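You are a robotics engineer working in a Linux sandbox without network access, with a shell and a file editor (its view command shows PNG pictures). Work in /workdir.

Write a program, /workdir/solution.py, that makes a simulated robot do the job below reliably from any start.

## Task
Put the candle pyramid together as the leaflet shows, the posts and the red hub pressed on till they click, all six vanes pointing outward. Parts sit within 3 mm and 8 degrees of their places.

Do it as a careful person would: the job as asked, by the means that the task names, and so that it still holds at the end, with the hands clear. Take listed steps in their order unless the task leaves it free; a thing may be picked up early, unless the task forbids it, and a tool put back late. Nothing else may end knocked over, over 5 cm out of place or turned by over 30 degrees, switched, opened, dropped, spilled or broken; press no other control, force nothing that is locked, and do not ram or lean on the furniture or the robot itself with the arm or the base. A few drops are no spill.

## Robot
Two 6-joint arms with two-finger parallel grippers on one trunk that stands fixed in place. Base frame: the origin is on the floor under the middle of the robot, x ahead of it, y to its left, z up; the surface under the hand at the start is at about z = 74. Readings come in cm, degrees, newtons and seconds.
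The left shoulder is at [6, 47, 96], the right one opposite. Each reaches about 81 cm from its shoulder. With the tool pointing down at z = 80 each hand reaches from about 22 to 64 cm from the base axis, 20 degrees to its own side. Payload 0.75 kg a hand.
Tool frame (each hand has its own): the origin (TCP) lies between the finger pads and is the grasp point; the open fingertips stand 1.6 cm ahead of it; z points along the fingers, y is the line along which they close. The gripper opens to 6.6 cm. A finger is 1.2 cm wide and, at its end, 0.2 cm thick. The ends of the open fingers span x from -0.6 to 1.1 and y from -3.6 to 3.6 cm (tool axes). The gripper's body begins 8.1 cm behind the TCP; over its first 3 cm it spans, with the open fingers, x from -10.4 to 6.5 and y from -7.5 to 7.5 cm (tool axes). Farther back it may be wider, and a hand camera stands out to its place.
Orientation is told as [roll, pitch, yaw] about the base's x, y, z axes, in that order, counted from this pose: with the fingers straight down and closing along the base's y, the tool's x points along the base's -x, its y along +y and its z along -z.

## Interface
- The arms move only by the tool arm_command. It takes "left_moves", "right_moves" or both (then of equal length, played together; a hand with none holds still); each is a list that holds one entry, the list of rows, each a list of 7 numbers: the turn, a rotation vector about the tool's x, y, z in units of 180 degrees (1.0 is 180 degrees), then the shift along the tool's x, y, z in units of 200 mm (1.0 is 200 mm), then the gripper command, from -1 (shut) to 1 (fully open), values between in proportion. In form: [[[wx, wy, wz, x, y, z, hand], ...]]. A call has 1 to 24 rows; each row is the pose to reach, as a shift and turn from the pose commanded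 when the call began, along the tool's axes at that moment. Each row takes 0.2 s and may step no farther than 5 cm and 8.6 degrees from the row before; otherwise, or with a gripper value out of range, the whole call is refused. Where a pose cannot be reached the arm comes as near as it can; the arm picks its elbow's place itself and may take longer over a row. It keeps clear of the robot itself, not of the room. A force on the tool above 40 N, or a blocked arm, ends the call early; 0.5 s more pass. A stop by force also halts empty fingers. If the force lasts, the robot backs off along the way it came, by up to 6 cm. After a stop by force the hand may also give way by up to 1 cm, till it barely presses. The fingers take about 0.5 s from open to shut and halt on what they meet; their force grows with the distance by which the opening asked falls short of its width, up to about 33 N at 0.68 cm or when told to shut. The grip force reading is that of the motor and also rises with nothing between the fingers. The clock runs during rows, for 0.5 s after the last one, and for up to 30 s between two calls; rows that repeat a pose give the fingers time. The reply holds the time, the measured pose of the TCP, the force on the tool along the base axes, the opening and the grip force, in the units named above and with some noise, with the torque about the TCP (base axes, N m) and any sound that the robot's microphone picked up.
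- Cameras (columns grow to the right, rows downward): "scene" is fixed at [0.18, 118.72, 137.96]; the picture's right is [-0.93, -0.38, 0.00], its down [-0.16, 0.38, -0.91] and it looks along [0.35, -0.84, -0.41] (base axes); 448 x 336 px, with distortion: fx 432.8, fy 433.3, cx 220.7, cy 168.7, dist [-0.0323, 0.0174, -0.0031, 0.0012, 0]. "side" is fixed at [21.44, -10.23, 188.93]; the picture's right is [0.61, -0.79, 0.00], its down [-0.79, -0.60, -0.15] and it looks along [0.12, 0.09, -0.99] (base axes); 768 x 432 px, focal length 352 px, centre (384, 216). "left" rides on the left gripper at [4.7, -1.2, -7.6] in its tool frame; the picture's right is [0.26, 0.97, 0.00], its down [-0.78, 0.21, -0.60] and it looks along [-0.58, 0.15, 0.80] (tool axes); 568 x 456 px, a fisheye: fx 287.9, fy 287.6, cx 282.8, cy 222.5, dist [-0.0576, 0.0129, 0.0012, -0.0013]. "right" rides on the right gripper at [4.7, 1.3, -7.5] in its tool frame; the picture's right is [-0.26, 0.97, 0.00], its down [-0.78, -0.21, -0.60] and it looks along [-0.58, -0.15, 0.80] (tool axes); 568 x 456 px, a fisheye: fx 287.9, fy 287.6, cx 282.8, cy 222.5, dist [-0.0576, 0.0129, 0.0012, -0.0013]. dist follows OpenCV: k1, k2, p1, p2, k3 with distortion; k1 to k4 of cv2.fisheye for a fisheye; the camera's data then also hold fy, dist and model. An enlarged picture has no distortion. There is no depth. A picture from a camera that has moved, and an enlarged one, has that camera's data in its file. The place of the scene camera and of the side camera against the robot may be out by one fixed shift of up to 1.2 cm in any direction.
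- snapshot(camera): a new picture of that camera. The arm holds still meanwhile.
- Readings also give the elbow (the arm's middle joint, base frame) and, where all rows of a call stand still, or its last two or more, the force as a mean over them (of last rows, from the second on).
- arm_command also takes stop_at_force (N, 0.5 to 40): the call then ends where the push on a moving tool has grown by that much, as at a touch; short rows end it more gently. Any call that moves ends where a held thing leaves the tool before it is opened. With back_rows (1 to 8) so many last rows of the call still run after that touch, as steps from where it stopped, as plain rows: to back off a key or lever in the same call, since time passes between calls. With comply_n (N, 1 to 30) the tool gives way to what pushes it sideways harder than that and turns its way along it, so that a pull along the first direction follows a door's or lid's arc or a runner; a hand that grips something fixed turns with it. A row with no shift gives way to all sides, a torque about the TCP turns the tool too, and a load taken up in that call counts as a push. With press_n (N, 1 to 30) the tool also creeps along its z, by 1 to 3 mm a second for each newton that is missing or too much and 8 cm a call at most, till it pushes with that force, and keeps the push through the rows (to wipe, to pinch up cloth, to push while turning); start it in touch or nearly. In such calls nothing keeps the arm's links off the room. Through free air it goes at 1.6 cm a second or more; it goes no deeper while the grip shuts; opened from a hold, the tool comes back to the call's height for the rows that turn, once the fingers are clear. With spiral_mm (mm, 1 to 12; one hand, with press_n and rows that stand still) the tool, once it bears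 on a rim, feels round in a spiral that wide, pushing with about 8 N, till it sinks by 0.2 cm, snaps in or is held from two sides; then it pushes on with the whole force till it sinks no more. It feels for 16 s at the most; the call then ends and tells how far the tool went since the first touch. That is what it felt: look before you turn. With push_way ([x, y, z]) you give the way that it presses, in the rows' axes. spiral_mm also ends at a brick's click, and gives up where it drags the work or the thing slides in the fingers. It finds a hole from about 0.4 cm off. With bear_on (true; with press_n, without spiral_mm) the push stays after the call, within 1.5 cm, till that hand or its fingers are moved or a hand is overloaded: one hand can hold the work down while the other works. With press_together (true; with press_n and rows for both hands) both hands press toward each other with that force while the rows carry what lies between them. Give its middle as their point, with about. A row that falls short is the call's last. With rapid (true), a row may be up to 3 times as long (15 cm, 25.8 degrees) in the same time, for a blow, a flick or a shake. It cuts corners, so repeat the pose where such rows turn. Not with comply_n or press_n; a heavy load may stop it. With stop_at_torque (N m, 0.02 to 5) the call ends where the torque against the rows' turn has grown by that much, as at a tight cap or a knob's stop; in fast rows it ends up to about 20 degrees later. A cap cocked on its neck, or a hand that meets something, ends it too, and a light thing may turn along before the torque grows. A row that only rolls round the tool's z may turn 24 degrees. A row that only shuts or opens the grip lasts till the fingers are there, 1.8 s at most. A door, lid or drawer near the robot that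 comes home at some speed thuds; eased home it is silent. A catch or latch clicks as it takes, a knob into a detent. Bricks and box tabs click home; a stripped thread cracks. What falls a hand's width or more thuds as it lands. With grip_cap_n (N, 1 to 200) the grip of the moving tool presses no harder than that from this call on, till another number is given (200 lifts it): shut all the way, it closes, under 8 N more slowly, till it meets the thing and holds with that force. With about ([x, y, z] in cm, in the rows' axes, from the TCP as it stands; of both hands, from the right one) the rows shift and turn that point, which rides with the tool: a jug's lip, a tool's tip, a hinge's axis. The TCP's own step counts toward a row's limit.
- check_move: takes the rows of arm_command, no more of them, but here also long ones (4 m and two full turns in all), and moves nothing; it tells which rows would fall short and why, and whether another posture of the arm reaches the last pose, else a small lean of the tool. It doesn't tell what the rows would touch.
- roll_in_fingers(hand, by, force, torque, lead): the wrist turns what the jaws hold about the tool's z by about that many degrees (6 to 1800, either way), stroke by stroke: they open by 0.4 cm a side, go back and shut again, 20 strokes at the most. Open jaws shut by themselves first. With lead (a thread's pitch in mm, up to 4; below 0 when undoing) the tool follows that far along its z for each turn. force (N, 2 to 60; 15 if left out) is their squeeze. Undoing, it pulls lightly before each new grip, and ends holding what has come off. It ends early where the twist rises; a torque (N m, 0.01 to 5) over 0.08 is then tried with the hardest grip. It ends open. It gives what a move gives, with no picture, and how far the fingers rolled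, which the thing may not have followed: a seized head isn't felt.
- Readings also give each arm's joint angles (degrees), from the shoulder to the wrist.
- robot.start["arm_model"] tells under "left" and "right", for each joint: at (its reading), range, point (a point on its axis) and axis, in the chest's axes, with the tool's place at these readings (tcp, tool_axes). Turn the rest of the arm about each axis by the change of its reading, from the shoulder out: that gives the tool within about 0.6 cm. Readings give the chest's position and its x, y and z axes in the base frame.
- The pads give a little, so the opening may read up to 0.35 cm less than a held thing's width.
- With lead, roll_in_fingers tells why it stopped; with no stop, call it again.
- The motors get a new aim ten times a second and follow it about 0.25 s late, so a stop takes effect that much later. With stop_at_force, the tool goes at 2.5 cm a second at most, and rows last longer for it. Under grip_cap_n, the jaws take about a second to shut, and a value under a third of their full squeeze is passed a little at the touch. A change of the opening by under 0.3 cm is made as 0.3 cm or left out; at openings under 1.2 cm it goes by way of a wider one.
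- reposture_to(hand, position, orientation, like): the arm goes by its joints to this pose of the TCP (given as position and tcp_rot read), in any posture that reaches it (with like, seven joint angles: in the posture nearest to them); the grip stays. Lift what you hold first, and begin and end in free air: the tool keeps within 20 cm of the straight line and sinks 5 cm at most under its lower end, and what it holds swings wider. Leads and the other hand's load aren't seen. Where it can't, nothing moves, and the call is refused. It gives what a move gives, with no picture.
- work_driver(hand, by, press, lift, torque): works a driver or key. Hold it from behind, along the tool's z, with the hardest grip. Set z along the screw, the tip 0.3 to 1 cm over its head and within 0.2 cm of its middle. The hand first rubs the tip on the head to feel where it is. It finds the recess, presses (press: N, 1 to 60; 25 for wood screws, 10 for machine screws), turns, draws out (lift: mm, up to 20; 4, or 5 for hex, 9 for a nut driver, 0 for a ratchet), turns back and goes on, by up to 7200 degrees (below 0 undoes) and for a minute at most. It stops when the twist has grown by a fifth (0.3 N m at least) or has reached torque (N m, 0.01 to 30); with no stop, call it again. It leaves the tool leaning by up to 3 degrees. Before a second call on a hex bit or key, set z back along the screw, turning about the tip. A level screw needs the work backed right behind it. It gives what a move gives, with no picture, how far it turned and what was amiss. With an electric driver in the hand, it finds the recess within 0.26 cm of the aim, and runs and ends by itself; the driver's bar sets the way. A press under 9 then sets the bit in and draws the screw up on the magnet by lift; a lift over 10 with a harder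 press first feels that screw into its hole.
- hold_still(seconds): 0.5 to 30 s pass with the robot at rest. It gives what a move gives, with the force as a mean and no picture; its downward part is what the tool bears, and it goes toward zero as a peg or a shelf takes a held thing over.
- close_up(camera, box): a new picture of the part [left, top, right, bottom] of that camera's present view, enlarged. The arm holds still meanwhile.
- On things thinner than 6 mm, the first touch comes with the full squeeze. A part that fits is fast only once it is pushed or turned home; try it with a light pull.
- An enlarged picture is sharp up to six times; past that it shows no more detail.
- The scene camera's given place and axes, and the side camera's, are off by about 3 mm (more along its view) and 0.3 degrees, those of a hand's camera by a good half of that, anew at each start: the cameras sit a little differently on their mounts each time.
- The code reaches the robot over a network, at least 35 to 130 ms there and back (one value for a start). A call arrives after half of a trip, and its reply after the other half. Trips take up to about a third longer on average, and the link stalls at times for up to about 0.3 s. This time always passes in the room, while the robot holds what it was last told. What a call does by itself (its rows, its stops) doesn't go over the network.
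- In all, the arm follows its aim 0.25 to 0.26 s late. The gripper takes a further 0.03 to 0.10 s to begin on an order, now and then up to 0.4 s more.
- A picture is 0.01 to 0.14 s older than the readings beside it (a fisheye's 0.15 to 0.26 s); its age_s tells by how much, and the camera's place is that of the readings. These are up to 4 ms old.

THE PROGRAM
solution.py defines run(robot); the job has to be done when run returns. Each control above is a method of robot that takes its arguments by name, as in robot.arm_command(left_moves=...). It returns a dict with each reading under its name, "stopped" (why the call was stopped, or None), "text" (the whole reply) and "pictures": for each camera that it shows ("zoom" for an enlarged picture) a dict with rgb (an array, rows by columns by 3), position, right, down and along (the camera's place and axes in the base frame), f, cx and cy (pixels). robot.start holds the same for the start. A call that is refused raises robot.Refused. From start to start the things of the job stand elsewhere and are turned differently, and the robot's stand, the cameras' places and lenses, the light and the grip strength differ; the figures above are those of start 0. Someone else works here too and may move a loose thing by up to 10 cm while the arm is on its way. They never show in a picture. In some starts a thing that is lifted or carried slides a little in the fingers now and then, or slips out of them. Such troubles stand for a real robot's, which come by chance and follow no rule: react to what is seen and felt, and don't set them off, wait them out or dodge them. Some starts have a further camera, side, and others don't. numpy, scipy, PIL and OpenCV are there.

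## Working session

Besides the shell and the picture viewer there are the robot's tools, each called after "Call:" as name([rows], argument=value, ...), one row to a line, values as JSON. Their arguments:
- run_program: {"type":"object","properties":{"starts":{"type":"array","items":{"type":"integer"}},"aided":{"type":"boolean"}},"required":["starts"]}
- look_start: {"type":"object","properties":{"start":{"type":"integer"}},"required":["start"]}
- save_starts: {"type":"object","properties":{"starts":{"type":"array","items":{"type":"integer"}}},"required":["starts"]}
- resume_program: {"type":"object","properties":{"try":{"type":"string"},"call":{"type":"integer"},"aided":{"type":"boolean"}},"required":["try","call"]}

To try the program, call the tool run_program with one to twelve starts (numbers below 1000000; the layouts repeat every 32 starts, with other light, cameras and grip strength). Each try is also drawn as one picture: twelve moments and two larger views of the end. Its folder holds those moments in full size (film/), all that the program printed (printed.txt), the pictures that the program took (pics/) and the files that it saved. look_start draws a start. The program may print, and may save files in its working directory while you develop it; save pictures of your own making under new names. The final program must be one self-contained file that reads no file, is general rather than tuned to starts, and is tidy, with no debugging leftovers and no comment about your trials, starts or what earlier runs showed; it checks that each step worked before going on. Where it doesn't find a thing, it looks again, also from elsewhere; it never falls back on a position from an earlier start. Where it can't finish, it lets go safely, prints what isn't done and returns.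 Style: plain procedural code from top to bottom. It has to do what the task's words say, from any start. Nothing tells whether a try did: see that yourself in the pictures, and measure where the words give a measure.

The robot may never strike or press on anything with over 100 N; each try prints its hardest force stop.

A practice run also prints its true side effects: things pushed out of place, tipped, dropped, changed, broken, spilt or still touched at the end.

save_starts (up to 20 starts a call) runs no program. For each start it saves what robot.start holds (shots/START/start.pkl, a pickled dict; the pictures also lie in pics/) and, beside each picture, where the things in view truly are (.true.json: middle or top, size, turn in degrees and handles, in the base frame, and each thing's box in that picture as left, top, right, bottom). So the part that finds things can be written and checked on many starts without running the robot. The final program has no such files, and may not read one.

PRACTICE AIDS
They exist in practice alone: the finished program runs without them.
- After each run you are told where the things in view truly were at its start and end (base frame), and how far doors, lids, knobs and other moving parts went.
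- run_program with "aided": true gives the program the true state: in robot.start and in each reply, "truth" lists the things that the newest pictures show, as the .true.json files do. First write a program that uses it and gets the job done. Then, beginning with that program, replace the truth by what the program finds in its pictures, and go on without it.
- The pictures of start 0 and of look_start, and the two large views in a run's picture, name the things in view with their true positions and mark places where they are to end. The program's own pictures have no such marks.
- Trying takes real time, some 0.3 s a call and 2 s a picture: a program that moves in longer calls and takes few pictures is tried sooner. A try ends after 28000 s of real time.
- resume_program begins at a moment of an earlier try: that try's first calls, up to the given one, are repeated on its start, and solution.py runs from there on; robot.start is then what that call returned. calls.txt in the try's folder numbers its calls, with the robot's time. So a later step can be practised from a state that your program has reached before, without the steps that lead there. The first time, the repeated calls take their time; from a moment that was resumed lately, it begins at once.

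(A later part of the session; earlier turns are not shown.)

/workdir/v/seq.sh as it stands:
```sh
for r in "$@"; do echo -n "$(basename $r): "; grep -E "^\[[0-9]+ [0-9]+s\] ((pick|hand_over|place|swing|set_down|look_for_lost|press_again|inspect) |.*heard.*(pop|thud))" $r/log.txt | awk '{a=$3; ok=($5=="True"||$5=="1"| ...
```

Call:
run_program(starts=[156,149,146,89,91,93,94,95,96,97,118,122])

```text
start 156: the program ran to its end; ended at 1642 s after 964 calls; force stops 0; side effects: none; picture: runs/056_start156/film.png
truly, at the start (base frame, cm): pyramid base middle [53.6, -2.3, 75.9], turned 7.0 degrees; turntable middle [65.0, 18.3, 84.2], turned -90.0 degrees; fir tree middle [39.8, 38.7, 77.4], turned -75.0 degrees; candle middle [43.5, -31.3, 77.7], turned -90.0 degrees; fir tree middle [38.2, 13.0, 77.4], turned 179.0 degrees; candle middle [43.5, -36.8, 77.7], turned -90.0 degrees; fir tree middle [52.9, 24.7, 77.4], turned -78.0 degrees; candle middle [43.5, -42.3, 77.7], turned -90.0 degrees; three-armed crown middle [65.7, 33.5, 75.3], turned 84.0 degrees; vane middle [54.7, -32.6, 75.3], turned 27.0 degrees; vane middle [61.0, -22.0, 75.5], turned 74.0 degrees; vane middle [69.0, -23.2, 76.3], turned -90.0 degrees; vane middle [65.0, -45.7, 75.1], turned -132.0 degrees; vane middle [78.1, -31.2, 75.1], turned -54.0 degrees; vane middle [65.3, -34.2, 75.5], turned -138.0 degrees; post middle [46.0, 36.7, 82.4], turned -90.0 degrees
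truly, at the end (base frame, cm): pyramid base middle [53.4, -2.2, 75.9], turned 6.0 degrees; turntable middle [53.4, -2.2, 85.2], turned 150.0 degrees; fir tree middle [56.2, -0.6, 80.8], turned 116.0 degrees; candle middle [43.5, -31.3, 77.7], turned -90.0 degrees; fir tree middle [50.5, -0.6, 80.8], turned 67.0 degrees; candle middle [43.5, -36.8, 77.7], turned -90.0 degrees; fir tree middle [53.4, -5.6, 80.8], turned 163.0 degrees; candle middle [43.5, -42.3, 77.7], turned -90.0 degrees; three-armed crown middle [55.0, -2.0, 91.2], turned 6.0 degrees; vane middle [60.3, -0.4, 95.9], turned 15.0 degrees; vane middle [55.2, 4.7, 95.9], turned 75.0 degrees; vane middle [46.5, -4.1, 95.9], turned -165.0 degrees; vane middle [58.4, -7.3, 95.9], turned -45.0 degrees; vane middle [78.1, -31.2, 75.1], turned -54.0 degrees; vane middle [48.3, 2.8, 95.9], turned 135.0 degrees; post middle [60.6, -1.5, 83.3], turned -128.0 degrees
Not done: 1 x vane, 3 x candle

start 149: the program ran to its end; ended at 1881 s after 1034 calls; force stops 0; side effects: none; picture: runs/056_start149/film.png
truly, at the start (base frame, cm): pyramid base middle [47.0, -2.3, 75.9], turned 0.0 degrees; turntable middle [58.6, 16.9, 83.8], turned 162.0 degrees; fir tree middle [47.1, 17.8, 77.4], turned -45.0 degrees; candle middle [33.5, -31.3, 77.7], turned -90.0 degrees; fir tree middle [31.8, -4.6, 77.4], turned -68.0 degrees; candle middle [33.5, -36.8, 77.7], turned -90.0 degrees; fir tree middle [43.6, 33.2, 77.4], turned 77.0 degrees; candle middle [33.5, -42.3, 77.7], turned -90.0 degrees; three-armed crown middle [57.5, 33.8, 75.3], turned 9.0 degrees; vane middle [45.0, -23.2, 76.3], turned -90.0 degrees; vane middle [63.9, -1.4, 75.1], turned 91.0 degrees; vane middle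 [57.1, -26.5, 75.2], turned 4.0 degrees; vane middle [65.8, -42.0, 75.1], turned -37.0 degrees; vane middle [39.2, -40.1, 75.1], turned -114.0 degrees; vane middle [48.8, -34.9, 75.5], turned 26.0 degrees; post middle [36.0, 36.7, 82.4], turned -90.0 degrees
truly, at the end (base frame, cm): pyramid base middle [47.2, -2.2, 75.9], turned 2.0 degrees; turntable middle [47.2, -2.2, 85.2], turned -148.0 degrees; fir tree middle [50.1, -3.8, 80.8], turned 141.0 degrees; candle middle [38.4, -2.6, 80.2], turned 20.0 degrees; fir tree middle [44.4, -4.0, 80.8], turned 36.0 degrees; candle middle [51.3, 5.6, 80.2], turned -34.0 degrees; fir tree middle [47.0, 1.1, 80.8], turned -153.0 degrees; candle middle [51.9, -9.6, 80.2], turned 171.0 degrees; three-armed crown middle [48.8, -2.2, 91.2], turned 2.0 degrees; vane middle [53.8, -4.9, 95.9], turned -23.0 degrees; vane middle [40.6, 0.5, 95.9], turned 157.0 degrees; vane middle [41.5, -6.6, 95.9], turned -143.0 degrees; vane middle [46.2, 4.9, 95.9], turned 97.0 degrees; vane middle [52.8, 2.2, 95.9], turned 37.0 degrees; vane middle [48.1, -9.3, 95.9], turned -83.0 degrees; post middle [54.4, -1.9, 83.3], turned -152.0 degrees
The pyramid is put together.

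start 146: the program ran to its end; ended at 1521 s after 871 calls; force stops 0; side effects: none; picture: runs/056_start146/film.png
truly, at the start (base frame, cm): pyramid base middle [50.3, -1.3, 75.9], turned -9.0 degrees; turntable middle [55.0, 18.3, 84.2], turned -90.0 degrees; fir tree middle [31.2, -0.4, 77.4], turned -57.0 degrees; candle middle [33.5, -31.3, 77.7], turned -90.0 degrees; fir tree middle [30.3, -8.4, 77.4], turned -60.0 degrees; candle middle [33.5, -36.8, 77.7], turned -90.0 degrees; fir tree middle [46.1, 14.8, 77.4], turned -138.0 degrees; candle middle [33.5, -42.3, 77.7], turned -90.0 degrees; three-armed crown middle [70.8, 36.9, 75.3], turned 74.0 degrees; vane middle [45.0, -23.2, 76.3], turned -90.0 degrees; vane middle [52.8, -22.3, 75.3], turned 148.0 degrees; vane middle [65.8, -28.2, 75.1], turned -160.0 degrees; vane middle [40.4, -34.5, 75.3], turned 118.0 degrees; vane middle [51.6, -41.8, 75.1], turned -122.0 degrees; vane middle [71.1, -36.1, 75.1], turned 173.0 degrees; post middle [36.0, 36.7, 82.4], turned -90.0 degrees
truly, at the end (base frame, cm): pyramid base middle [50.3, -1.3, 75.9], turned -11.0 degrees; turntable middle [50.3, -1.3, 85.2], turned 148.0 degrees; fir tree middle [53.2, 0.2, 80.8], turned -115.0 degrees; candle middle [53.3, -9.6, 80.2], turned 48.0 degrees; fir tree middle [47.5, 0.4, 80.8], turned 113.0 degrees; candle middle [41.7, 0.3, 80.2], turned 49.0 degrees; fir tree middle [50.2, -4.7, 80.8], turned 86.0 degrees; candle middle [56.0, 5.4, 80.2], turned -12.0 degrees; three-armed crown middle [51.9, -1.7, 91.2], turned -11.0 degrees; vane middle [54.6, 4.4, 95.9], turned 53.0 degrees; vane middle [47.5, 5.3, 95.9], turned 113.0 degrees; vane middle [46.0, -7.0, 95.9], turned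 -127.0 degrees; vane middle [53.1, -7.9, 95.9], turned -67.0 degrees; vane middle [57.4, -2.2, 95.9], turned -7.0 degrees; vane middle [43.2, -0.4, 95.9], turned 173.0 degrees; post middle [57.4, -2.6, 83.3], turned -100.0 degrees
The pyramid is put together.

start 89: the program ran to its end; ended at 1728 s after 975 calls; force stops 0; side effects: none; picture: runs/056_start89/film.png
truly, at the start (base frame, cm): pyramid base middle [50.4, 2.2, 75.9], turned 1.0 degrees; turntable middle [55.0, 23.3, 84.2], turned -90.0 degrees; fir tree middle [28.0, 5.8, 77.4], turned 176.0 degrees; candle middle [33.5, -26.3, 77.7], turned -90.0 degrees; fir tree middle [34.3, 3.3, 77.4], turned -95.0 degrees; candle middle [33.5, -31.8, 77.7], turned -90.0 degrees; fir tree middle [28.1, 38.7, 77.4], turned -14.0 degrees; candle middle [33.5, -37.3, 77.7], turned -90.0 degrees; three-armed crown middle [50.5, 39.3, 75.3], turned -17.0 degrees; vane middle [49.2, -17.8, 75.6], turned 95.0 degrees; vane middle [76.2, -28.1, 75.3], turned 58.0 degrees; vane middle [59.6, -17.6, 75.5], turned 66.0 degrees; vane middle [45.0, -32.7, 76.3], turned -90.0 degrees; vane middle [54.4, -28.8, 75.4], turned -97.0 degrees; vane middle [53.9, -40.5, 75.1], turned 155.0 degrees; post middle [36.0, 41.7, 82.4], turned -90.0 degrees
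truly, at the end (base frame, cm): pyramid base middle [50.3, 2.2, 75.9], turned -1.0 degrees; turntable middle [50.3, 2.2, 85.2], turned -9.0 degrees; fir tree middle [48.2, -0.4, 80.8], turned -41.0 degrees; candle middle [41.5, 2.3, 80.2], turned -1.0 degrees; fir tree middle [53.6, 1.6, 80.8], turned -20.0 degrees; candle middle [54.9, 9.7, 80.2], turned -71.0 degrees; fir tree middle [49.2, 5.3, 80.8], turned 91.0 degrees; candle middle [54.6, -5.5, 80.2], turned 169.0 degrees; three-armed crown middle [49.4, 0.7, 91.2], turned -121.0 degrees; vane middle [56.0, -2.1, 95.9], turned -37.0 degrees; vane middle [44.6, 6.5, 95.9], turned 143.0 degrees; vane middle [43.7, -0.6, 95.9], turned -157.0 degrees; vane middle [56.9, 5.0, 95.9], turned 23.0 degrees; vane middle [51.2, 9.3, 95.9], turned 83.0 degrees; vane middle [49.5, -4.9, 95.9], turned -97.0 degrees; post middle [57.5, 2.1, 83.3], turned -138.0 degrees
The pyramid is put together.

start 91: the program ran to its end; ended at 1608 s after 888 calls; force stops 0; side effects: none; picture: runs/056_start91/film.png
truly, at the start (base frame, cm): pyramid base middle [46.2, -3.1, 75.9], turned -2.0 degrees; turntable middle [48.3, 18.2, 83.8], turned 102.0 degrees; fir tree middle [32.4, 11.9, 77.4], turned -123.0 degrees; candle middle [33.5, -31.3, 77.7], turned -90.0 degrees; fir tree middle [62.2, 21.0, 77.4], turned 125.0 degrees; candle middle [33.5, -36.8, 77.7], turned -90.0 degrees; fir tree middle [42.8, 35.8, 77.4], turned -170.0 degrees; candle middle [33.5, -42.3, 77.7], turned -90.0 degrees; three-armed crown middle [59.9, 35.8, 75.3], turned 67.0 degrees; vane middle [45.0, -23.2, 76.3], turned -90.0 degrees; vane middle [59.2, -21.3, 75.3], turned 163.0 degrees; vane middle [44.0, -35.1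, 75.3], turned -94.0 degrees; vane middle [64.6, -34.5, 75.1], turned -94.0 degrees; vane middle [51.9, -45.5, 75.1], turned 15.0 degrees; vane middle [56.3, -37.5, 74.8], turned -22.0 degrees; post middle [36.0, 36.7, 82.4], turned -90.0 degrees
truly, at the end (base frame, cm): pyramid base middle [46.2, -3.2, 75.9], turned -3.0 degrees; turntable middle [46.2, -3.2, 85.2], turned -69.0 degrees; fir tree middle [48.3, -0.6, 80.8], turned 14.0 degrees; candle middle [37.5, -2.7, 80.2], turned -2.0 degrees; fir tree middle [47.4, -6.3, 80.8], turned -112.0 degrees; candle middle [51.0, 4.2, 80.2], turned 7.0 degrees; fir tree middle [42.9, -2.7, 80.8], turned -1.0 degrees; candle middle [50.3, -11.0, 80.2], turned -173.0 degrees; three-armed crown middle [47.9, -3.3, 91.2], turned -3.0 degrees; vane middle [52.2, -7.1, 95.9], turned -34.0 degrees; vane middle [46.6, 3.9, 95.9], turned 86.0 degrees; vane middle [40.3, 0.8, 95.9], turned 146.0 degrees; vane middle [45.8, -10.3, 95.9], turned -94.0 degrees; vane middle [39.8, -6.4, 95.9], turned -154.0 degrees; vane middle [52.6, 0.0, 95.9], turned 26.0 degrees; post middle [42.4, -9.2, 83.3], turned -108.0 degrees
The pyramid is put together.

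start 93: the program ran to its end; ended at 1610 s after 984 calls; force stops 0; side effects: none; picture: runs/056_start93/film.png
truly, at the start (base frame, cm): pyramid base middle [46.0, -2.5, 75.9], turned 3.0 degrees; turntable middle [58.8, 15.9, 83.8], turned 85.0 degrees; fir tree middle [47.3, 22.1, 77.4], turned -31.0 degrees; candle middle [33.5, -31.3, 77.7], turned -90.0 degrees; fir tree middle [40.3, 24.2, 77.4], turned 87.0 degrees; candle middle [33.5, -36.8, 77.7], turned -90.0 degrees; fir tree middle [29.7, 0.0, 77.4], turned -9.0 degrees; candle middle [33.5, -42.3, 77.7], turned -90.0 degrees; three-armed crown middle [58.4, 33.2, 75.3], turned -4.0 degrees; vane middle [45.0, -23.2, 76.3], turned -90.0 degrees; vane middle [52.0, -23.2, 76.3], turned -90.0 degrees; vane middle [59.0, -23.2, 76.3], turned -90.0 degrees; vane middle [43.3, -37.3, 75.3], turned -46.0 degrees; vane middle [52.0, -37.7, 76.3], turned -90.0 degrees; vane middle [73.1, -33.9, 75.1], turned -29.0 degrees; post middle [36.0, 36.7, 82.4], turned -90.0 degrees
truly, at the end (base frame, cm): pyramid base middle [46.0, -1.7, 75.9], turned 0.0 degrees; turntable middle [45.9, -1.8, 85.2], turned -21.0 degrees; fir tree middle [43.4, -3.9, 80.8], turned 121.0 degrees; candle middle [37.2, -1.7, 80.2], turned 19.0 degrees; fir tree middle [49.0, -3.0, 80.8], turned 55.0 degrees; candle middle [50.3, -9.4, 80.2], turned 151.0 degrees; fir tree middle [45.4, 1.5, 80.8], turned -130.0 degrees; candle middle [50.4, 5.8, 80.2], turned -6.0 degrees; three-armed crown middle [47.6, -1.8, 91.2], turned 0.0 degrees; vane middle [52.6, -4.3, 95.9], turned -21.0 degrees; vane middle [47.1, -8.8, 95.9], turned -81.0 degrees; vane middle [51.5, 2.7, 95.9], turned 39.0 degrees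; vane middle [39.3, 0.8, 95.9], turned 159.0 degrees; vane middle [40.4, -6.3, 95.9], turned -141.0 degrees; vane middle [44.8, 5.3, 95.9], turned 99.0 degrees; post middle [53.2, -1.8, 83.3], turned -125.0 degrees
The pyramid is put together.

start 94: the program ran to its end; ended at 2112 s after 1211 calls; force stops 0; side effects: none; picture: runs/056_start94/film.png
truly, at the start (base frame, cm): pyramid base middle [52.0, 2.7, 75.9], turned 0.0 degrees; turntable middle [53.6, 19.7, 83.3], turned 89.0 degrees; fir tree middle [35.0, 15.4, 77.4], turned 56.0 degrees; candle middle [38.5, -26.3, 77.7], turned -90.0 degrees; fir tree middle [54.5, 30.5, 77.4], turned -57.0 degrees; candle middle [38.5, -31.8, 77.7], turned -90.0 degrees; fir tree middle [67.7, 5.1, 77.4], turned -99.0 degrees; candle middle [38.5, -37.3, 77.7], turned -90.0 degrees; three-armed crown middle [68.6, 39.6, 75.3], turned 160.0 degrees; vane middle [46.3, -18.2, 75.1], turned 143.0 degrees; vane middle [49.4, -29.5, 75.4], turned -131.0 degrees; vane middle [59.8, -14.3, 75.5], turned 33.0 degrees; vane middle [50.2, -38.4, 75.1], turned 180.0 degrees; vane middle [75.5, -27.4, 75.1], turned 86.0 degrees; vane middle [66.9, -36.6, 75.1], turned -14.0 degrees; post middle [41.0, 41.7, 82.4], turned -90.0 degrees
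truly, at the end (base frame, cm): pyramid base middle [52.0, 2.9, 75.9], turned 1.0 degrees; turntable middle [51.9, 2.9, 85.2], turned 52.0 degrees; fir tree middle [54.0, 5.5, 80.8], turned 15.0 degrees; candle middle [43.1, 2.8, 80.2], turned 21.0 degrees; fir tree middle [48.7, 3.3, 80.8], turned -23.0 degrees; candle middle [56.3, 10.5, 80.2], turned -38.0 degrees; fir tree middle [53.2, -0.1, 80.8], turned 155.0 degrees; candle middle [56.5, -4.7, 80.2], turned -58.0 degrees; three-armed crown middle [51.1, 4.3, 91.2], turned 121.0 degrees; vane middle [56.4, -2.6, 95.9], turned -51.0 degrees; vane middle [44.9, 1.8, 95.9], turned -171.0 degrees; vane middle [47.4, 8.4, 95.9], turned 129.0 degrees; vane middle [54.5, 9.6, 95.9], turned 69.0 degrees; vane middle [49.4, -3.8, 95.9], turned -111.0 degrees; vane middle [59.0, 4.0, 95.9], turned 9.0 degrees; post middle [48.3, 9.1, 83.3], turned -121.0 degrees
The pyramid is put together.

start 95: the program ran to its end; ended at 574 s after 291 calls; force stops 0; side effects: pyramid tree0 is still touched; picture: runs/056_start95/film.png
truly, at the start (base frame, cm): pyramid base middle [43.0, -7.7, 75.9], turned 3.0 degrees; turntable middle [50.0, 13.3, 84.2], turned -90.0 degrees; fir tree middle [26.7, 21.8, 77.4], turned -89.0 degrees; candle middle [28.5, -36.3, 77.7], turned -90.0 degrees; fir tree middle [27.2, 37.1, 77.4], turned -63.0 degrees; candle middle [28.5, -41.8, 77.7], turned -90.0 degrees; fir tree middle [24.9, -2.8, 77.4], turned -21.0 degrees; candle middle [28.5, -47.3, 77.7], turned -90.0 degrees; three-armed crown middle [45.8, 27.4, 75.3], turned -91.0 degrees; vane middle [36.0, -47.1, 75.1], turned 84.0 degrees; vane middle [60.2, -34.3, 75.1], turned -12.0 degrees;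 vane middle [54.0, -28.2, 76.3], turned -90.0 degrees; vane middle [36.9, -37.1, 75.3], turned -6.0 degrees; vane middle [51.0, -40.9, 75.5], turned 83.0 degrees; vane middle [22.7, -47.1, 75.1], turned 71.0 degrees; post middle [31.0, 31.7, 82.4], turned -90.0 degrees
truly, at the end (base frame, cm): pyramid base middle [43.0, -7.7, 75.9], turned 3.0 degrees; turntable middle [43.1, -7.7, 85.2], turned -76.0 degrees; fir tree middle [26.6, 21.8, 81.3], turned -89.0 degrees; candle middle [28.5, -36.3, 77.7], turned -90.0 degrees; fir tree middle [43.8, -11.0, 80.8], turned 95.0 degrees; candle middle [28.5, -41.8, 77.7], turned -90.0 degrees; fir tree middle [39.9, -6.8, 80.8], turned 83.0 degrees; candle middle [28.5, -47.3, 77.7], turned -90.0 degrees; three-armed crown middle [45.8, 27.4, 75.3], turned -91.0 degrees; vane middle [36.0, -47.1, 75.1], turned 84.0 degrees; vane middle [60.2, -34.3, 75.1], turned -12.0 degrees; vane middle [54.0, -28.2, 76.3], turned -90.0 degrees; vane middle [36.9, -37.1, 75.3], turned -6.0 degrees; vane middle [51.0, -40.9, 75.5], turned 83.0 degrees; vane middle [22.7, -47.1, 75.1], turned 71.0 degrees; post middle [31.0, 31.7, 82.4], turned -90.0 degrees
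The left hand found no room to lay down the tree
Not done: 1 x tree, 3 x post, 1 x crown, 1 x hub, 6 x vane, 3 x candle

start 96: the program ran to its end; ended at 1636 s after 973 calls; force stops 0; side effects: none; picture: runs/056_start96/film.png
truly, at the start (base frame, cm): pyramid base middle [46.3, 4.2, 75.9], turned -7.0 degrees; turntable middle [55.0, 23.3, 84.2], turned -90.0 degrees; fir tree middle [29.5, 32.2, 77.4], turned 118.0 degrees; candle middle [33.5, -26.3, 77.7], turned -90.0 degrees; fir tree middle [40.9, 40.5, 77.4], turned -98.0 degrees; candle middle [33.5, -31.8, 77.7], turned -90.0 degrees; fir tree middle [40.3, 27.7, 77.4], turned 133.0 degrees; candle middle [33.5, -37.3, 77.7], turned -90.0 degrees; three-armed crown middle [54.9, 39.9, 75.3], turned -38.0 degrees; vane middle [49.1, -29.4, 75.4], turned -108.0 degrees; vane middle [44.6, -16.3, 75.1], turned 153.0 degrees; vane middle [49.0, -40.6, 75.1], turned -92.0 degrees; vane middle [37.3, -45.5, 75.1], turned -57.0 degrees; vane middle [65.6, -26.6, 75.1], turned -35.0 degrees; vane middle [69.6, -38.9, 75.1], turned -92.0 degrees; post middle [36.0, 41.7, 82.4], turned -90.0 degrees
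truly, at the end (base frame, cm): pyramid base middle [46.3, 4.2, 75.9], turned -7.0 degrees; turntable middle [46.3, 4.2, 85.2], turned 10.0 degrees; fir tree middle [49.6, 4.7, 80.8], turned 166.0 degrees; candle middle [49.8, -3.9, 80.2], turned 142.0 degrees; fir tree middle [45.1, 1.1, 80.8], turned 79.0 degrees; candle middle [37.6, 5.3, 80.2], turned -7.0 degrees; fir tree middle [44.2, 6.8, 80.8], turned 73.0 degrees; candle middle [51.7, 11.1, 80.2], turned -45.0 degrees; three-armed crown middle [45.3, 2.8, 91.2], turned -127.0 degrees; vane middle [53.0, 6.6, 95.9], turned 20.0 degrees; vane middle [47.6, 11.2, 95.9], turned 80.0 degrees; vane middle [51.8, -0.4, 95.9], turned -40.0 degrees; vane middle [40.8, 8.8, 95.9], turned 140.0 degrees; vane middle [39.6, 1.7, 95.9], turned -160.0 degrees; vane middle [45.1, -2.9, 95.9], turned -100.0 degrees; post middle [42.0, -1.6, 83.3], turned -113.0 degrees
The pyramid is put together.

start 97: the program ran to its end; ended at 1794 s after 987 calls; force stops 0; side effects: none; picture: runs/056_start97/film.png
truly, at the start (base frame, cm): pyramid base middle [47.0, -2.3, 75.9], turned 0.0 degrees; turntable middle [60.9, 17.5, 83.3], turned -35.0 degrees; fir tree middle [30.1, 23.6, 77.4], turned -164.0 degrees; candle middle [33.5, -31.3, 77.7], turned -90.0 degrees; fir tree middle [31.2, 14.4, 77.4], turned -115.0 degrees; candle middle [33.5, -36.8, 77.7], turned -90.0 degrees; fir tree middle [26.2, 14.7, 77.4], turned 63.0 degrees; candle middle [33.5, -42.3, 77.7], turned -90.0 degrees; three-armed crown middle [54.7, 37.3, 75.3], turned 126.0 degrees; vane middle [31.3, 6.0, 75.1], turned 99.0 degrees; vane middle [52.0, -23.2, 76.3], turned -90.0 degrees; vane middle [64.6, -22.5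, 75.1], turned -105.0 degrees; vane middle [43.0, -35.7, 75.5], turned 36.0 degrees; vane middle [77.4, -31.5, 75.1], turned -6.0 degrees; vane middle [44.0, -19.9, 75.5], turned 80.0 degrees; post middle [36.0, 36.7, 82.4], turned -90.0 degrees
truly, at the end (base frame, cm): pyramid base middle [47.0, -2.2, 75.9], turned 0.0 degrees; turntable middle [47.0, -2.2, 85.2], turned -116.0 degrees; fir tree middle [45.5, -5.2, 80.8], turned 64.0 degrees; candle middle [51.4, -9.9, 80.2], turned 61.0 degrees; fir tree middle [45.0, 0.5, 80.8], turned 106.0 degrees; candle middle [38.2, -2.2, 80.2], turned 60.0 degrees; fir tree middle [50.3, -2.0, 80.8], turned 91.0 degrees; candle middle [51.4, 5.4, 80.2], turned -9.0 degrees; three-armed crown middle [46.1, -0.7, 91.2], turned 120.0 degrees; vane middle [42.8, 3.6, 95.9], turned 125.0 degrees; vane middle [54.1, -1.6, 95.9], turned 5.0 degrees; vane middle [51.1, -8.1, 95.9], turned -55.0 degrees; vane middle [49.9, 4.3, 95.9], turned 65.0 degrees; vane middle [44.0, -8.7, 95.9], turned -115.0 degrees; vane middle [39.8, -2.9, 95.9], turned -175.0 degrees; post middle [43.4, -8.5, 83.3], turned -97.0 degrees
The pyramid is put together.

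start 118: the program ran to its end; ended at 635 s after 331 calls; force stops 0; side effects: none; picture: runs/056_start118/film.png
truly, at the start (base frame, cm): pyramid base middle [42.4, -7.5, 75.9], turned 7.0 degrees; turntable middle [55.0, 13.2, 84.2], turned -90.0 degrees; fir tree middle [25.7, -15.8, 77.4], turned 1.0 degrees; candle middle [33.5, -36.3, 77.7], turned -90.0 degrees; fir tree middle [30.0, 22.2, 77.4], turned 122.0 degrees; candle middle [33.5, -41.8, 77.7], turned -90.0 degrees; fir tree middle [41.0, 8.6, 77.4], turned -143.0 degrees; candle middle [33.5, -47.3, 77.7], turned -90.0 degrees; three-armed crown middle [55.8, 29.8, 75.3], turned -95.0 degrees; vane middle [45.0, -28.2, 76.3], turned -90.0 degrees; vane middle [52.0, -28.2, 76.3], turned -90.0 degrees; vane middle [59.0, -28.2, 76.3], turned -90.0 degrees; vane middle [43.7, -46.6, 75.1], turned 30.0 degrees; vane middle [77.6, -39.2, 75.1], turned 100.0 degrees; vane middle [58.7, -41.6, 75.5], turned 75.0 degrees; post middle [36.0, 31.7, 82.4], turned -90.0 degrees
truly, at the end (base frame, cm): pyramid base middle [42.4, -7.5, 75.9], turned 7.0 degrees; turntable middle [47.4, 10.5, 83.3], turned -91.0 degrees; fir tree middle [25.7, -15.8, 77.4], turned 1.0 degrees; candle middle [33.5, -36.3, 77.7], turned -90.0 degrees; fir tree middle [30.0, 22.2, 77.4], turned 122.0 degrees; candle middle [33.5, -41.8, 77.7], turned -90.0 degrees; fir tree middle [41.0, 8.6, 77.4], turned -143.0 degrees; candle middle [33.5, -47.3, 77.7], turned -90.0 degrees; three-armed crown middle [55.8, 29.8, 75.3], turned -95.0 degrees; vane middle [45.0, -28.2, 76.3], turned -90.0 degrees; vane middle [52.0, -28.2, 76.3], turned -90.0 degrees; vane middle [59.0, -28.2, 76.3], turned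 -90.0 degrees; vane middle [43.7, -46.6, 75.1], turned 30.0 degrees; vane middle [77.6, -39.2, 75.1], turned 100.0 degrees; vane middle [58.7, -41.6, 75.5], turned 75.0 degrees; post middle [36.0, 31.7, 82.4], turned -90.0 degrees
Not done: 1 x turntable, 3 x tree, 3 x post, 1 x crown, 1 x hub, 6 x vane, 3 x candle

start 122: the program ran to its end; ended at 1653 s after 978 calls; force stops 0; side effects: none; picture: runs/056_start122/film.png
truly, at the start (base frame, cm): pyramid base middle [53.6, 3.1, 75.9], turned 4.0 degrees; turntable middle [60.0, 23.2, 84.2], turned -90.0 degrees; fir tree middle [34.9, 7.7, 77.4], turned -48.0 degrees; candle middle [38.5, -26.3, 77.7], turned -90.0 degrees; fir tree middle [34.8, -4.3, 77.4], turned -136.0 degrees; candle middle [38.5, -31.8, 77.7], turned -90.0 degrees; fir tree middle [37.5, 13.9, 77.4], turned -80.0 degrees; candle middle [38.5, -37.3, 77.7], turned -90.0 degrees; three-armed crown middle [55.6, 38.1, 75.3], turned 80.0 degrees; vane middle [71.5, -24.7, 75.1], turned -69.0 degrees; vane middle [60.7, -19.7, 75.3], turned -19.0 degrees; vane middle [48.8, -16.1, 75.2], turned -58.0 degrees; vane middle [57.8, -37.2, 75.1], turned 151.0 degrees; vane middle [45.8, -39.9, 75.3], turned -123.0 degrees; vane middle [49.3, -24.1, 75.1], turned 177.0 degrees; post middle [41.0, 41.7, 82.4], turned -90.0 degrees
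truly, at the end (base frame, cm): pyramid base middle [53.6, 3.1, 75.9], turned 4.0 degrees; turntable middle [53.6, 3.1, 85.2], turned 113.0 degrees; fir tree middle [52.3, 6.2, 80.8], turned 158.0 degrees; candle middle [44.9, 2.5, 80.2], turned 24.0 degrees; fir tree middle [56.9, 2.8, 80.8], turned 136.0 degrees; candle middle [58.6, -4.1, 80.2], turned 23.0 degrees; fir tree middle [51.6, 0.5, 80.8], turned 81.0 degrees; candle middle [57.4, 11.1, 80.2], turned 18.0 degrees; three-armed crown middle [52.7, 4.5, 91.2], turned 124.0 degrees; vane middle [46.8, 5.3, 95.9], turned 162.0 degrees; vane middle [55.2, -3.8, 95.9], turned -78.0 degrees; vane middle [58.9, 8.0, 95.9], turned 42.0 degrees; vane middle [52.1, 10.1, 95.9], turned 102.0 degrees; vane middle [60.4, 1.0, 95.9], turned -18.0 degrees; vane middle [48.3, -1.7, 95.9], turned -138.0 degrees; post middle [49.6, 9.1, 83.3], turned -130.0 degrees
The pyramid is put together.
```

```bash
cd /workdir; v/seq.sh runs/056_start156 runs/056_start95 runs/056_start118 runs/056_start149 | cut -c1-1500
```

```text
056_start156: p TU p TR p TR sw p TR p PO p PO p PO p CR p HU p h VA p h h VA p h h VA sw p h h sw VA p h sw h h h h VA LOOK813 LOOK821 LOOK835 LOOK843 LOOK851 LOOK865 LOOK876 LOOK887 LOOK898 LOOK908 LOOK916 LOOK925 LOOK936 LOOK946 LOOK955 LOOK963 
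056_start95: p TU p TR sw p TR sw p!254 p TR!263 TR!264 TR!265 TR!266 TR!267 se!268 TR!269 TR!270 TR!271 TR!272 TR!273 se!274 TR!275 TR!276 TR!277 TR!278 TR!279 se!280 TR!281 TR!282 TR!283 TR!284 TR!285 se!286 TR!287 TR!288 TR!289 TR!290 TR!291 se!291 se!291 se!291 
056_start118: p TU!84 LOOK163 LOOK204 LOOK246 LOOK288 LOOK330 
056_start149: LOOK95 LOOK117 p se130 LOOK139 p TU p TR p TR p TR p PO p PO p PO p CR p HU p VA p h VA sw p h VA sw p h VA sw p h!689 LOOK734 p h VA!756 VA sw p h h h h VA p CA p CA p h CA in 
```

```bash
cd /workdir && W=220 v/L 056_start95 236 270 | cut -c1-220 | head -50; echo; W=200 v/L 056_start118 70 170 | cut -c1-200 | head -60
```

```text
[236 453s]   d32 amiss tree 0.79/412 0.79/94 [-8. 10.] h 7 lean 2.7
[239 458s]   d33 amiss tree 0.81/499 0.78/110 [-3.  7.] h 2 lean 1.4
[239 458s] sits_well tree True (3s)
[239 458s] place tree True open [3.64, 6.6] clicks 0 (90s)
[239 458s] next_way == tree cost 8.6 pick by 90 left tilt 64 w1.4/2.3 at [26. 21.] (5s)
[243 481s]   d34 fit turntable r 0.73 n503 turn [0.2 0.4 0.2] shift [0.09 0.06 0.03] 0.2s
[245 483s]   d35 fit turntable r 0.70 n981 turn [0.1 0.2 0.1] shift [ 0.   -0.01  0.01] 0.3s
[246 486s]   settle [-3. -6. -1.] [1. 1. 2.] -> [-3. -6. -1.] [1. 1. 2.]
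[247 488s]     shut 200 0.37 32.5
[252 498s]   d36 fit turntable r 0.68 n503 turn [ 0.4  0.1 -2. ] shift [ 0.   -0.07  0.03] 0.2s
[252 498s] swing turntable 90 True (57s)
[252 498s] next_way == tree cost 5.7 pick by 0 left tilt 64 w1.4/2.3 at [26. 21.] (2s)
[254 511s] go failed left [  6.   -26.06 113.12   0.14  92.85   6.17] [-36.73  59.04  66.46 -21.53 116.13 159.87]
[254 511s] go failed left [  6.   -26.06 113.12   0.14  92.85   6.17] [-36.73  59.04  66.46 -21.53 116.13 159.87]
[254 511s] pick tree False open [3.64, 1.8] clicks 0 (19s)
[254 511s] next_way == tree cost 6.7 pick by 0 left tilt 64 w1.4/2.3 at [26. 21.] (3s)
[257 528s]   d37 fit tree l 0.47 n50 turn [-1.4  0.6 -0. ] shift [-0.11  0.44 -0.32] 0.1s
[259 530s]   d38 fit tree l 0.48 n99 turn [ 0.4  0.5 -0. ] shift [ 0.08 -0.03  0.02] 0.0s
[260 531s]   settle [-2. -9.  0.] [ 6. -4. -5.] -> [-2. -9.  0.] [ 6. -4. -5.]
[261 534s]     shut 10 2.21 8.7
[262 536s] pick tree True open [2.21, 1.8] clicks 0 (29s)
[263 536s]   d39 fit tree l 0.43 n64 turn [-0.3  0.4  0. ] shift [0.08 0.14 0.16] 0.0s
[263 536s] next_way == tree cost 0.7 place by 0 tilt 64 (0s)
[263 536s] go failed left [-38.2   50.42  83.15 -22.44 108.55 163.21] [-45.16  46.47  82.85  72.17 -30.   -54.73]
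[263 536s] place tree False open [2.21, 1.8] clicks 0 (1s)
[264 536s]   d40 fit tree l 0.44 n64 turn [-0.   0.2 -0. ] shift [-0.01  0.02  0.01] 0.0s
[264 536s] next_way == tree cost 1.7 place by 0 tilt 64 (0s)
[264 536s] go failed left [-38.2   50.42  83.15 -22.44 108.55 163.21] [-45.15  46.44  82.77  72.76 -29.87 -55.34]
[264 536s] place tree False open [2.21, 1.8] clicks 0 (1s)
[265 536s]   d41 fit tree l 0.44 n64 turn [ 0.2  0.5 -0. ] shift [-0.   -0.    0.02] 0.1s
[265 536s] next_way == tree cost 2.7 place by 0 tilt 63 (0s)
[265 536s] go failed left [-38.2   50.42  83.15 -22.44 108.55 163.21] [-45.22  46.35  82.61  73.89 -29.42 -56.37]
[265 536s] place tree False open [2.21, 1.8] clicks 0 (1s)
[266 536s]   d42 fit tree l 0.43 n64 turn [ 0.2  0.3 -0. ] shift [ 0.03 -0.01  0.02] 0.0s
[266 536s] next_way == tree cost 3.8 place by 0 tilt 63 (0s)
[266 536s] go failed left [-38.2   50.42  83.15 -22.44 108.55 163.21] [-45.29  46.33  82.42  74.74 -29.07 -57.15]
[266 536s] place tree False open [2.21, 1.8] clicks 0 (1s)
[267 536s]   d43 fit tree l 0.42 n64 turn [-0.1 -0.2  0. ] shift [-0.02  0.    0.01] 0.0s
[267 536s] next_way == tree cost 4.7 place by 0 tilt 63 (0s)
[267 536s] go failed left [-38.2   50.42  83.15 -22.44 108.55 163.21] [-45.26  46.34  82.57  74.15 -29.25 -56.55]
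[267 536s] place tree False open [2.21, 1.8] clicks 0 (1s)
[268 536s]   d44 fit tree l 0.43 n63 turn [ 0.4  0.5 -0. ] shift [ 0.06 -0.01  0.01] 0.0s
[268 536s] go failed left [-38.2   50.42  83.15 -22.44 108.55 163.21] [-53.83  41.66  78.08 -17.05  69.96 -98.49]
[268 536s] set_down False (1s)
[269 536s]   d45 fit tree l 0.42 n63 turn [-0.  -0.1  0. ] shift [ 0.02 -0.01  0.02] 0.1s
[269 536s] next_way == tree cost 5.9 place by 0 tilt 63 (0s)
[269 536s] go failed left [-38.2   50.42  83.15 -22.44 108.55 163.21] [-45.39  46.37  82.21  75.35 -28.71 -57.61]
[269 536s] place tree False open [2.21, 1.8] clicks 0 (1s)
[270 536s]   d46 fit tree l 0.41 n63 turn [-0.1 -0.3  0. ] shift [-0.03  0.01  0.01] 0.0s
[270 536s] next_way == tree cost 6.8 place by 0 tilt 63 (0s)

[75 130s] tune_by_base [41.95 -8.02 76.39] table 73.99 [-0.03 -0.18  0.03 -1.02  0.53  2.24  0.9   0.16  0.16 -3.76  1.37  3.82] (16s)
[75 130s] take_stock True views 34  (140s)
[75 130s]   : base [42.  -8.  76.4] [0. 0. 1.]
[75 130s]   : leaflet [65.2 -6.3 74.1] [-0. -0.  1.]
[75 130s]   : wide rack [37.8 11.8 74. ] [-0.  0.  1.]
[75 130s]   : wide rack [35.7 26.1 74.1] [-0.  0.  1.]
[75 130s]   : wide rack [ 32.9 -42.   73.8] [-0.  0.  1.]
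[75 130s]   : long rack [ 51.4 -39.3  73.8] [-0. -0.  1.]
[75 130s]   : long rack [ 51.4 -24.8  74. ] [-0.  0.  1.]
[75 130s]   : turntable [54.6 12.7 75.9] [-0. -0.  1.]
[75 130s]   : tree [ 25.2 -16.2  74.9] [-0.    0.01  1.  ]
[75 130s]   : tree [40.7  8.1 75. ] [-0. -0.  1.]
[75 130s]   : tree [29.8 21.9 75.1] [-0.02  0.01  1.  ]
[75 130s]   : post [35.8 25.9 75.8] [-0.01 -0.    1.  ]
[75 130s]   : post [35.8 31.3 75.8] [-0. -0.  1.]
[75 130s]   : post [35.7 20.3 75.8] [-0.01  0.    1.  ]
[75 130s]   : crown [55.8 31.  74.1] [-0. -0.  1.]
[75 130s]   : hub [ 32.6 -28.4  73.9] [-0.    0.01  1.  ]
[75 130s]   : vane [ 51.4 -24.8  75.8] [-0.01 -0.03  1.  ]
[75 130s]   : vane [ 44.4 -24.8  75.7] [-0.   -0.04  1.  ]
[75 130s]   : vane [ 58.4 -24.9  75.8] [-0.01 -0.03  1.  ]
[75 130s]   : vane [ 57.3 -46.   75. ] [-0.5   0.17  0.85]
[75 130s]   : vane [ 40.  -49.5  74.4] [-0.49  0.83  0.27]
[75 130s]   : vane [ 78.  -43.7  74.5] [-0.95 -0.17  0.26]
[75 130s]   : candle [ 32.9 -47.8  73.7] [-0.02  0.01  1.  ]
[75 130s]   : candle [ 32.9 -36.8  73.7] [-0.01 -0.01  1.  ]
[75 130s]   : candle [ 32.9 -42.3  73.7] [-0.01 -0.    1.  ]
[75 130s] surveyed; MB 267
[75 130s] next_way == turntable cost 0.6 pick by 0 left tilt 34 w0.5/0.5 at [55. 13.] (0s)
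[77 164s]   d1 fit turntable l 0.75 n359 turn [-0.3 -0.2 57.4] shift [0.1  0.04 0.01] 0.1s
[79 165s]   d2 fit turntable l 0.74 n722 turn [0. 0. 0.] shift [-0.01 -0.   -0.  ] 0.1s
[80 167s]   settle [ 3. -1.  1.] [-7.  4.  1.] -> [ 3. -1.  1.] [-7.  4.  1.]
[81 169s]     shut 200 0.36 32.9
[82 171s] pick turntable True open [0.36, 6.6] clicks 0 (39s)
[83 171s]   d3 fit turntable l 0.78 n233 turn [ 0.1 -0.4 -0.2] shift [ 0.13 -0.09 -0.01] 0.1s
[83 171s] next_way == turntable cost 0.0 place by 0 tilt 34 (0s)
[84 174s]     arm_command STOP=stopped in row 6 (left hand): the held thing left the tool; the commanded pose is now the measured one []
[84 174s] follow: stopped in row 6 (left hand): the held thing left the tool; the commanded pose is now the measured one [12.15 -9.36 12.25  1.16 -3.06 -1.18]
[84 174s] go failed left [-45.9   33.1   66.81   6.73  45.4  -11.47] [-58.05  42.47  54.57   5.57  48.46 -10.29]
[84 174s] place turntable False open [0.0, 6.6] clicks 0 (3s)
[85 174s]   d4 fit turntable l 0.02 n230 turn [0.3 0.  0. ] shift [ 0.01 -0.02  0.01] 0.3s
[95 192s]   d5 fit base l 0.70 n1728 turn [ 0.  -0.2 -0.1] shift [ 0.02 -0.03 -0.02] 0.2s
[95 192s]   d6 fit turntable l 0.06 n763 turn [-1.3 -1.6 -0. ] shift [-0.   -0.04  0.1 ] 0.1s
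[95 192s]   d7 fit tree l 0.66 n376 turn [-0.4 -0.6 -0. ] shift [ 0.03 -0.01 -0.08] 0.1s
[95 192s]   d8 fit tree l 0.68 n197 turn [1.7 0.7 0. ] shift [ 0.09 -0.08 -0.15] 0.0s
[95 192s]   d9 fit post l 0.65 n328 turn [ 0.4 -0.2  0. ] shift [ 0.04 -0.06 -0.07] 0.1s
[95 192s]   d10 fit crown l 0.86 n846 turn [-0.7  0.7 -0.2] shift [ 0.05 -0.01 -0.1 ] 0.1s
[95 192s] take_stock False views 4 leaf wide wide wide long long turn? tree tree tree post post post crow hub vane vane vane vane vane vane cand cand cand (2s)
[120 237s]   d11 fit base r 0.61 n2700 turn [0.1 0.3 0.1] shift [-0.03  0.02  0.02] 0.4s
[120 237s]   d12 fit turntable l 0.06 n1593 turn [ 0.2 -2.1  0.8] shift [0.12 0.32 0.06] 0.3s
[120 237s]   d13 fit tree l 0.64 n339 turn [ 0.2 -1.1  0. ] shift [-0.09 -0.1   0.03] 0.1s
[120 237s]   d14 fit tree l 0.62 n528 turn [ 0.2 -0.   0.1] shift [-0.03 -0.    0.03] 0.1s
[120 237s]   d15 fit tree l 0.66 n604 turn [-2.   0.5 -0.2] shift [-0.05  0.03 -0.01] 0.1s
[120 237s]   d16 fit post r 0.53 n745 turn [-0.1  0.2  0. ] shift [-0.01 -0.02 -0.07] 0.2s
[120 237s]   d17 fit post r 0.59 n538 turn [-0.   0.1  0. ] shift [ 0.01  0.01 -0.02] 0.1s
[120 237s]   d18 fit post r 0.57 n1087 turn [-0.2  0.3  0. ] shift [-0.04  0.02 -0.02] 0.2s
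[120 237s]   d19 fit crown r 0.84 n2475 turn [ 0.5 -0.3  0.1] shift [-0.03  0.01  0.03] 0.2s
[120 237s]   d20 fit hub l 0.58 n640 turn [ 1.4 -1.   0.5] shift [-0.1  -0.31 -0.08] 0.1s
[120 237s]   d21 fit vane l 0.75 n885 turn [-0.4  0.9 -0. ] shift [-0.02 -0.    0.  ] 0.2s
[120 237s]   d22 fit vane l 0.75 n872 turn [-0.3 -0.5  0.1] shift [-0.03  0.03  0.1 ] 0.1s
```

```bash
cd /workdir && cat src/g_room.py; grep "next_way == vane\|drag\|look_for" runs/056_start156/log.txt | tail -32 | cut -c1-130
```

```text
# --------------------------------------------------------- keeping clear of things

FAR = 2.5


def box_corners(xs, ys, zs):
    return np.array([(x, y, z) for x in xs for y in ys for z in zs], float)


def cloud_of(bodies, spacing):
    """Points on the faces of convex bodies."""
    points = []
    for corners in bodies:
        for a, b, c in corners[ConvexHull(corners).simplices]:
            count = int(1.5 * max(norm(b - a), norm(c - b), norm(a - c)) / spacing) + 1
            u, v = np.mgrid[:count + 1, :count + 1].reshape(2, -1) / count
            points.append((a + u[:, None] * (b - a) + v[:, None] * (c - a))[u + v < 1.001])
    points = np.vstack(points)
    return points[np.unique((points / spacing).round(), axis=0, return_index=True)[1]].astype(np.float32)


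def solid(bodies, spacing):
    corners = np.vstack(bodies)
    return Record(planes=np.array([piece(c) for c in bodies], np.float32), corners=corners, low=corners.min(0),
                  high=corners.max(0), bodies=bodies, cloud=cloud_of(bodies, spacing))


def finger_corners(span):
    cuts = ((1.6, -0.5, 0.85, 0, 0.2), (-4.3, -2.7, 2.8, 0.3, 3.1), (-7, -2.7, 2.8, 0.3, 3.1))
    finger = np.vstack([box_corners((x0, x1), (span / 2 + y0, span / 2 + y1), [z]) for z, x0, x1, y0, y1 in cuts])
    return [finger, finger * [1, -1, 1]]


@lru_cache(None)
def hand_solid(span):
    """The fingers as they are, and the rest of the hand with some room around it."""
    camera_box = np.vstack([box_corners([x], (-3, 3), zs) for x, zs in ((-11.2, (-9.1, -13.2)), (-6, (-10.8, -14.2)),
                                                                        (-3, (-10.8, -13.5)))])
    return solid(finger_corners(span) + [box_corners((-2.7, 2.7), (-7.9, 7.9), (-6.7, -10.6)),
                                         box_corners((2, 6.9), (-3.1, 3.1), (-6.6, -10.3)), camera_box,
                                         box_corners((-4.3, 3.6), (-3.4, 3.4), (-8.5, -24))], 1.0)


SOLIDS = {kind: solid(S.corners, {"base": 0.6, "leaflet": 1.3}.get(kind, 0.35 if kind in STEPS else 0.5))
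          for kind, S in SHAPES.items()}
SWEEP = np.array([polar(r, a, z) for r in np.arange(5, 11.7, 1.1) for a in range(0, 360, 6) for z in (2.58 - r / 10, 2.58 + r / 10)])
STAND = cloud_of([box_corners((14, 18), (-58, 58), (74, 84))], 1.2)


def gap(body, T, cloud):
    """The distance from a solid at the pose T to the nearest point of the cloud, up to FAR."""
    local = (cloud - T[:3, 3].astype(np.float32)) @ T[:3, :3].astype(np.float32)
    local = local[((local > body.low - FAR) & (local < body.high + FAR)).all(1)]
    if not len(local):
        return FAR
    planes = body.planes.transpose(1, 0, 2)
    return min(FAR, (planes[..., :3] @ local.T + planes[..., 3:]).max(0).min())


def pose_of(part):
    if part.holder:
        return part.holder.pose @ part.grip
    return pose_of(part.parent) @ part.seat if part.parent else part.pose


def arm_cloud(arm, q, span):
    elbow, wrist, T, _ = links(arm.shoulder, q)
    middles = np.vstack([np.linspace(arm.shoulder, elbow, 9), np.linspace(elbow, wrist, 9)])
    return np.vstack([apply(T, hand_solid(round(span, 1)).cloud)] + [middles + 4 * way for way in (*np.eye(3), *-np.eye(3))])


def room_of(world, without=(), more=()):
    """What a hand has to keep clear of."""
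    clouds = [apply(pose_of(part), SOLIDS[part.kind].cloud) for part in world.parts if part not in without]
    return Record(cloud=np.vstack([STAND, world.fixtures, *clouds, *more]).astype(np.float32), table=world.table)


def room_for(world, arm):
    other = other_arm(world, arm)
    return room_of(world, [arm.load], [arm_cloud(other, other.q, other.opening)])


def sweep_of_vanes(world):
    """Where the seated vanes may be if the rotor has turned unseen."""
    hub = first_of(world, "hub")
    return [Record(cloud=apply(pose_of(hub), SWEEP).astype(np.float32), table=0)] if hub and riders(world, hub) else []


def other_arm(world, arm):
    return world.arms["left" if arm.side == "right" else "right"]


def free_arms(world, spot):
    return sorted((arm for arm in world.arms.values() if not arm.load), key=lambda arm: norm(arm.shoulder - spot))


def body_gap(room, body, T):
    return min(gap(body, T, room.cloud), (body.corners @ T[2, :3]).min() + T[2, 3] - room.table)


def arm_gap(room, arm, q, span, load=None):
    """How far the forearm, the hand and what it holds stay from everything else."""
    elbow, wrist, T, _ = links(arm.shoulder, q)
    least = body_gap(room, hand_solid(round(span, 1)), T)
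    if load and least > 0:
        least = min(least, body_gap(room, SOLIDS[load.kind], T @ load.grip))
    if least > 0:
        way, off = unit(elbow - wrist).astype(np.float32), room.cloud - wrist.astype(np.float32)
        along = off @ way
        near = np.einsum("ij,ij->i", off, off) - along ** 2 + (along - np.clip(along, 0, FOREARM)) ** 2
        least = min(least, np.sqrt(max(near.min(), 0)) - 4.5)
    return least


def travel(arm, q0, q1):
    """About how far any point of the hand goes between two postures."""
    return norm((q1 - q0) * [1.0, 1.0, 0.8, 0.35, 0.38, 0.25])


def route(world, arm, goal, span, margin):
    """Postures that lead clear of everything to the goal, or None."""
    rooms = [room_for(world, arm)] + sweep_of_vanes(world) * (margin > 1)
    rooms += [Record(cloud=STAND, table=world.table + world.unknown)] * int(world.unknown > 0)
    ends = [arm.q, goal]
    end_gaps = np.array([[arm_gap(room, arm, q, span, arm.load) for q in ends] for room in rooms])

    def free(q):
        wanted = (end_gaps - 0.15 + [margin ** 2 / 20 * travel(arm, q, end) for end in ends]).min(1)
        return all(arm_gap(room, arm, q, span, arm.load) >= min(least, margin) for room, least in zip(rooms, wanted))

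    def passable(q0, q1):
        shares = np.linspace(0, 1, int(travel(arm, q0, q1) / 1.5) + 3)[1:-1]
        return all(free(q0 + share * (q1 - q0)) for share in world.chance.permutation(shares))

    nodes, lengths = list(ends), {}
    for batch in range(4):
        for end in ends:
            T = links(arm.shoulder, end)[2]
            for up, back in ((4, 0), (9, 0), (16, 3), (24, 6), (0, 5), (3, 10), (10, 12)):
                shift = up * EZ - back * T[:3, 2] + world.chance.normal(0, 2 * batch, 3)
                q = nearest_posture(arm, shifted(T, shift) @ spin(world.chance.normal(0, 8 * batch, 3)), end)
                if q is not None and free(q):
                    nodes.append(q)
        while True:
            table = [[lengths.get((min(i, k), max(i, k)), travel(arm, a, b) + 6) for k, b in enumerate(nodes)]
                     for i, a in enumerate(nodes)]
            total, before = dijkstra(table, indices=0, return_predecessors=True)
            if not np.isfinite(total[1]):
                break
            chain = [1]
            while chain[0]:
                chain.insert(0, before[chain[0]])
            legs = [leg for leg in map(tuple, np.sort([chain[:-1], chain[1:]], 0).T) if leg not in lengths]
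            for i, k in legs:
                lengths[i, k] = table[i][k] if passable(nodes[i], nodes[k]) else np.inf
                if np.isinf(lengths[i, k]):
                    break
            else:
                return [nodes[k] for k in chain[1:]]
    return None
[804 1391s] next_way == vane NO WAY (0s)
[813 1411s] look_for_lost parts 25 (26s)
[813 1411s] next_way == vane NO WAY (0s)
[821 1426s] look_for_lost parts 25 (20s)
[821 1426s] next_way == vane NO WAY (0s)
[835 1442s] look_for_lost parts 25 (25s)
[835 1442s] next_way == vane NO WAY (0s)
[843 1455s] look_for_lost parts 25 (19s)
[843 1455s] next_way == vane NO WAY (0s)
[851 1470s] look_for_lost parts 25 (23s)
[851 1470s] next_way == vane NO WAY (0s)
[865 1494s] look_for_lost parts 25 (31s)
[865 1494s] next_way == vane NO WAY (0s)
[876 1507s] look_for_lost parts 25 (21s)
[876 1507s] next_way == vane NO WAY (1s)
[887 1523s] look_for_lost parts 25 (22s)
[887 1523s] next_way == vane NO WAY (0s)
[898 1537s] look_for_lost parts 25 (18s)
[898 1537s] next_way == vane NO WAY (0s)
[908 1552s] look_for_lost parts 25 (18s)
[908 1552s] next_way == vane NO WAY (0s)
[916 1564s] look_for_lost parts 25 (17s)
[916 1564s] next_way == vane NO WAY (0s)
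[925 1580s] look_for_lost parts 25 (23s)
[925 1580s] next_way == vane NO WAY (0s)
[936 1594s] look_for_lost parts 25 (22s)
[936 1594s] next_way == vane NO WAY (0s)
[946 1607s] look_for_lost parts 25 (20s)
[946 1607s] next_way == vane NO WAY (0s)
[955 1623s] look_for_lost parts 25 (22s)
[955 1623s] next_way == vane NO WAY (0s)
[963 1638s] look_for_lost parts 25 (22s)
```

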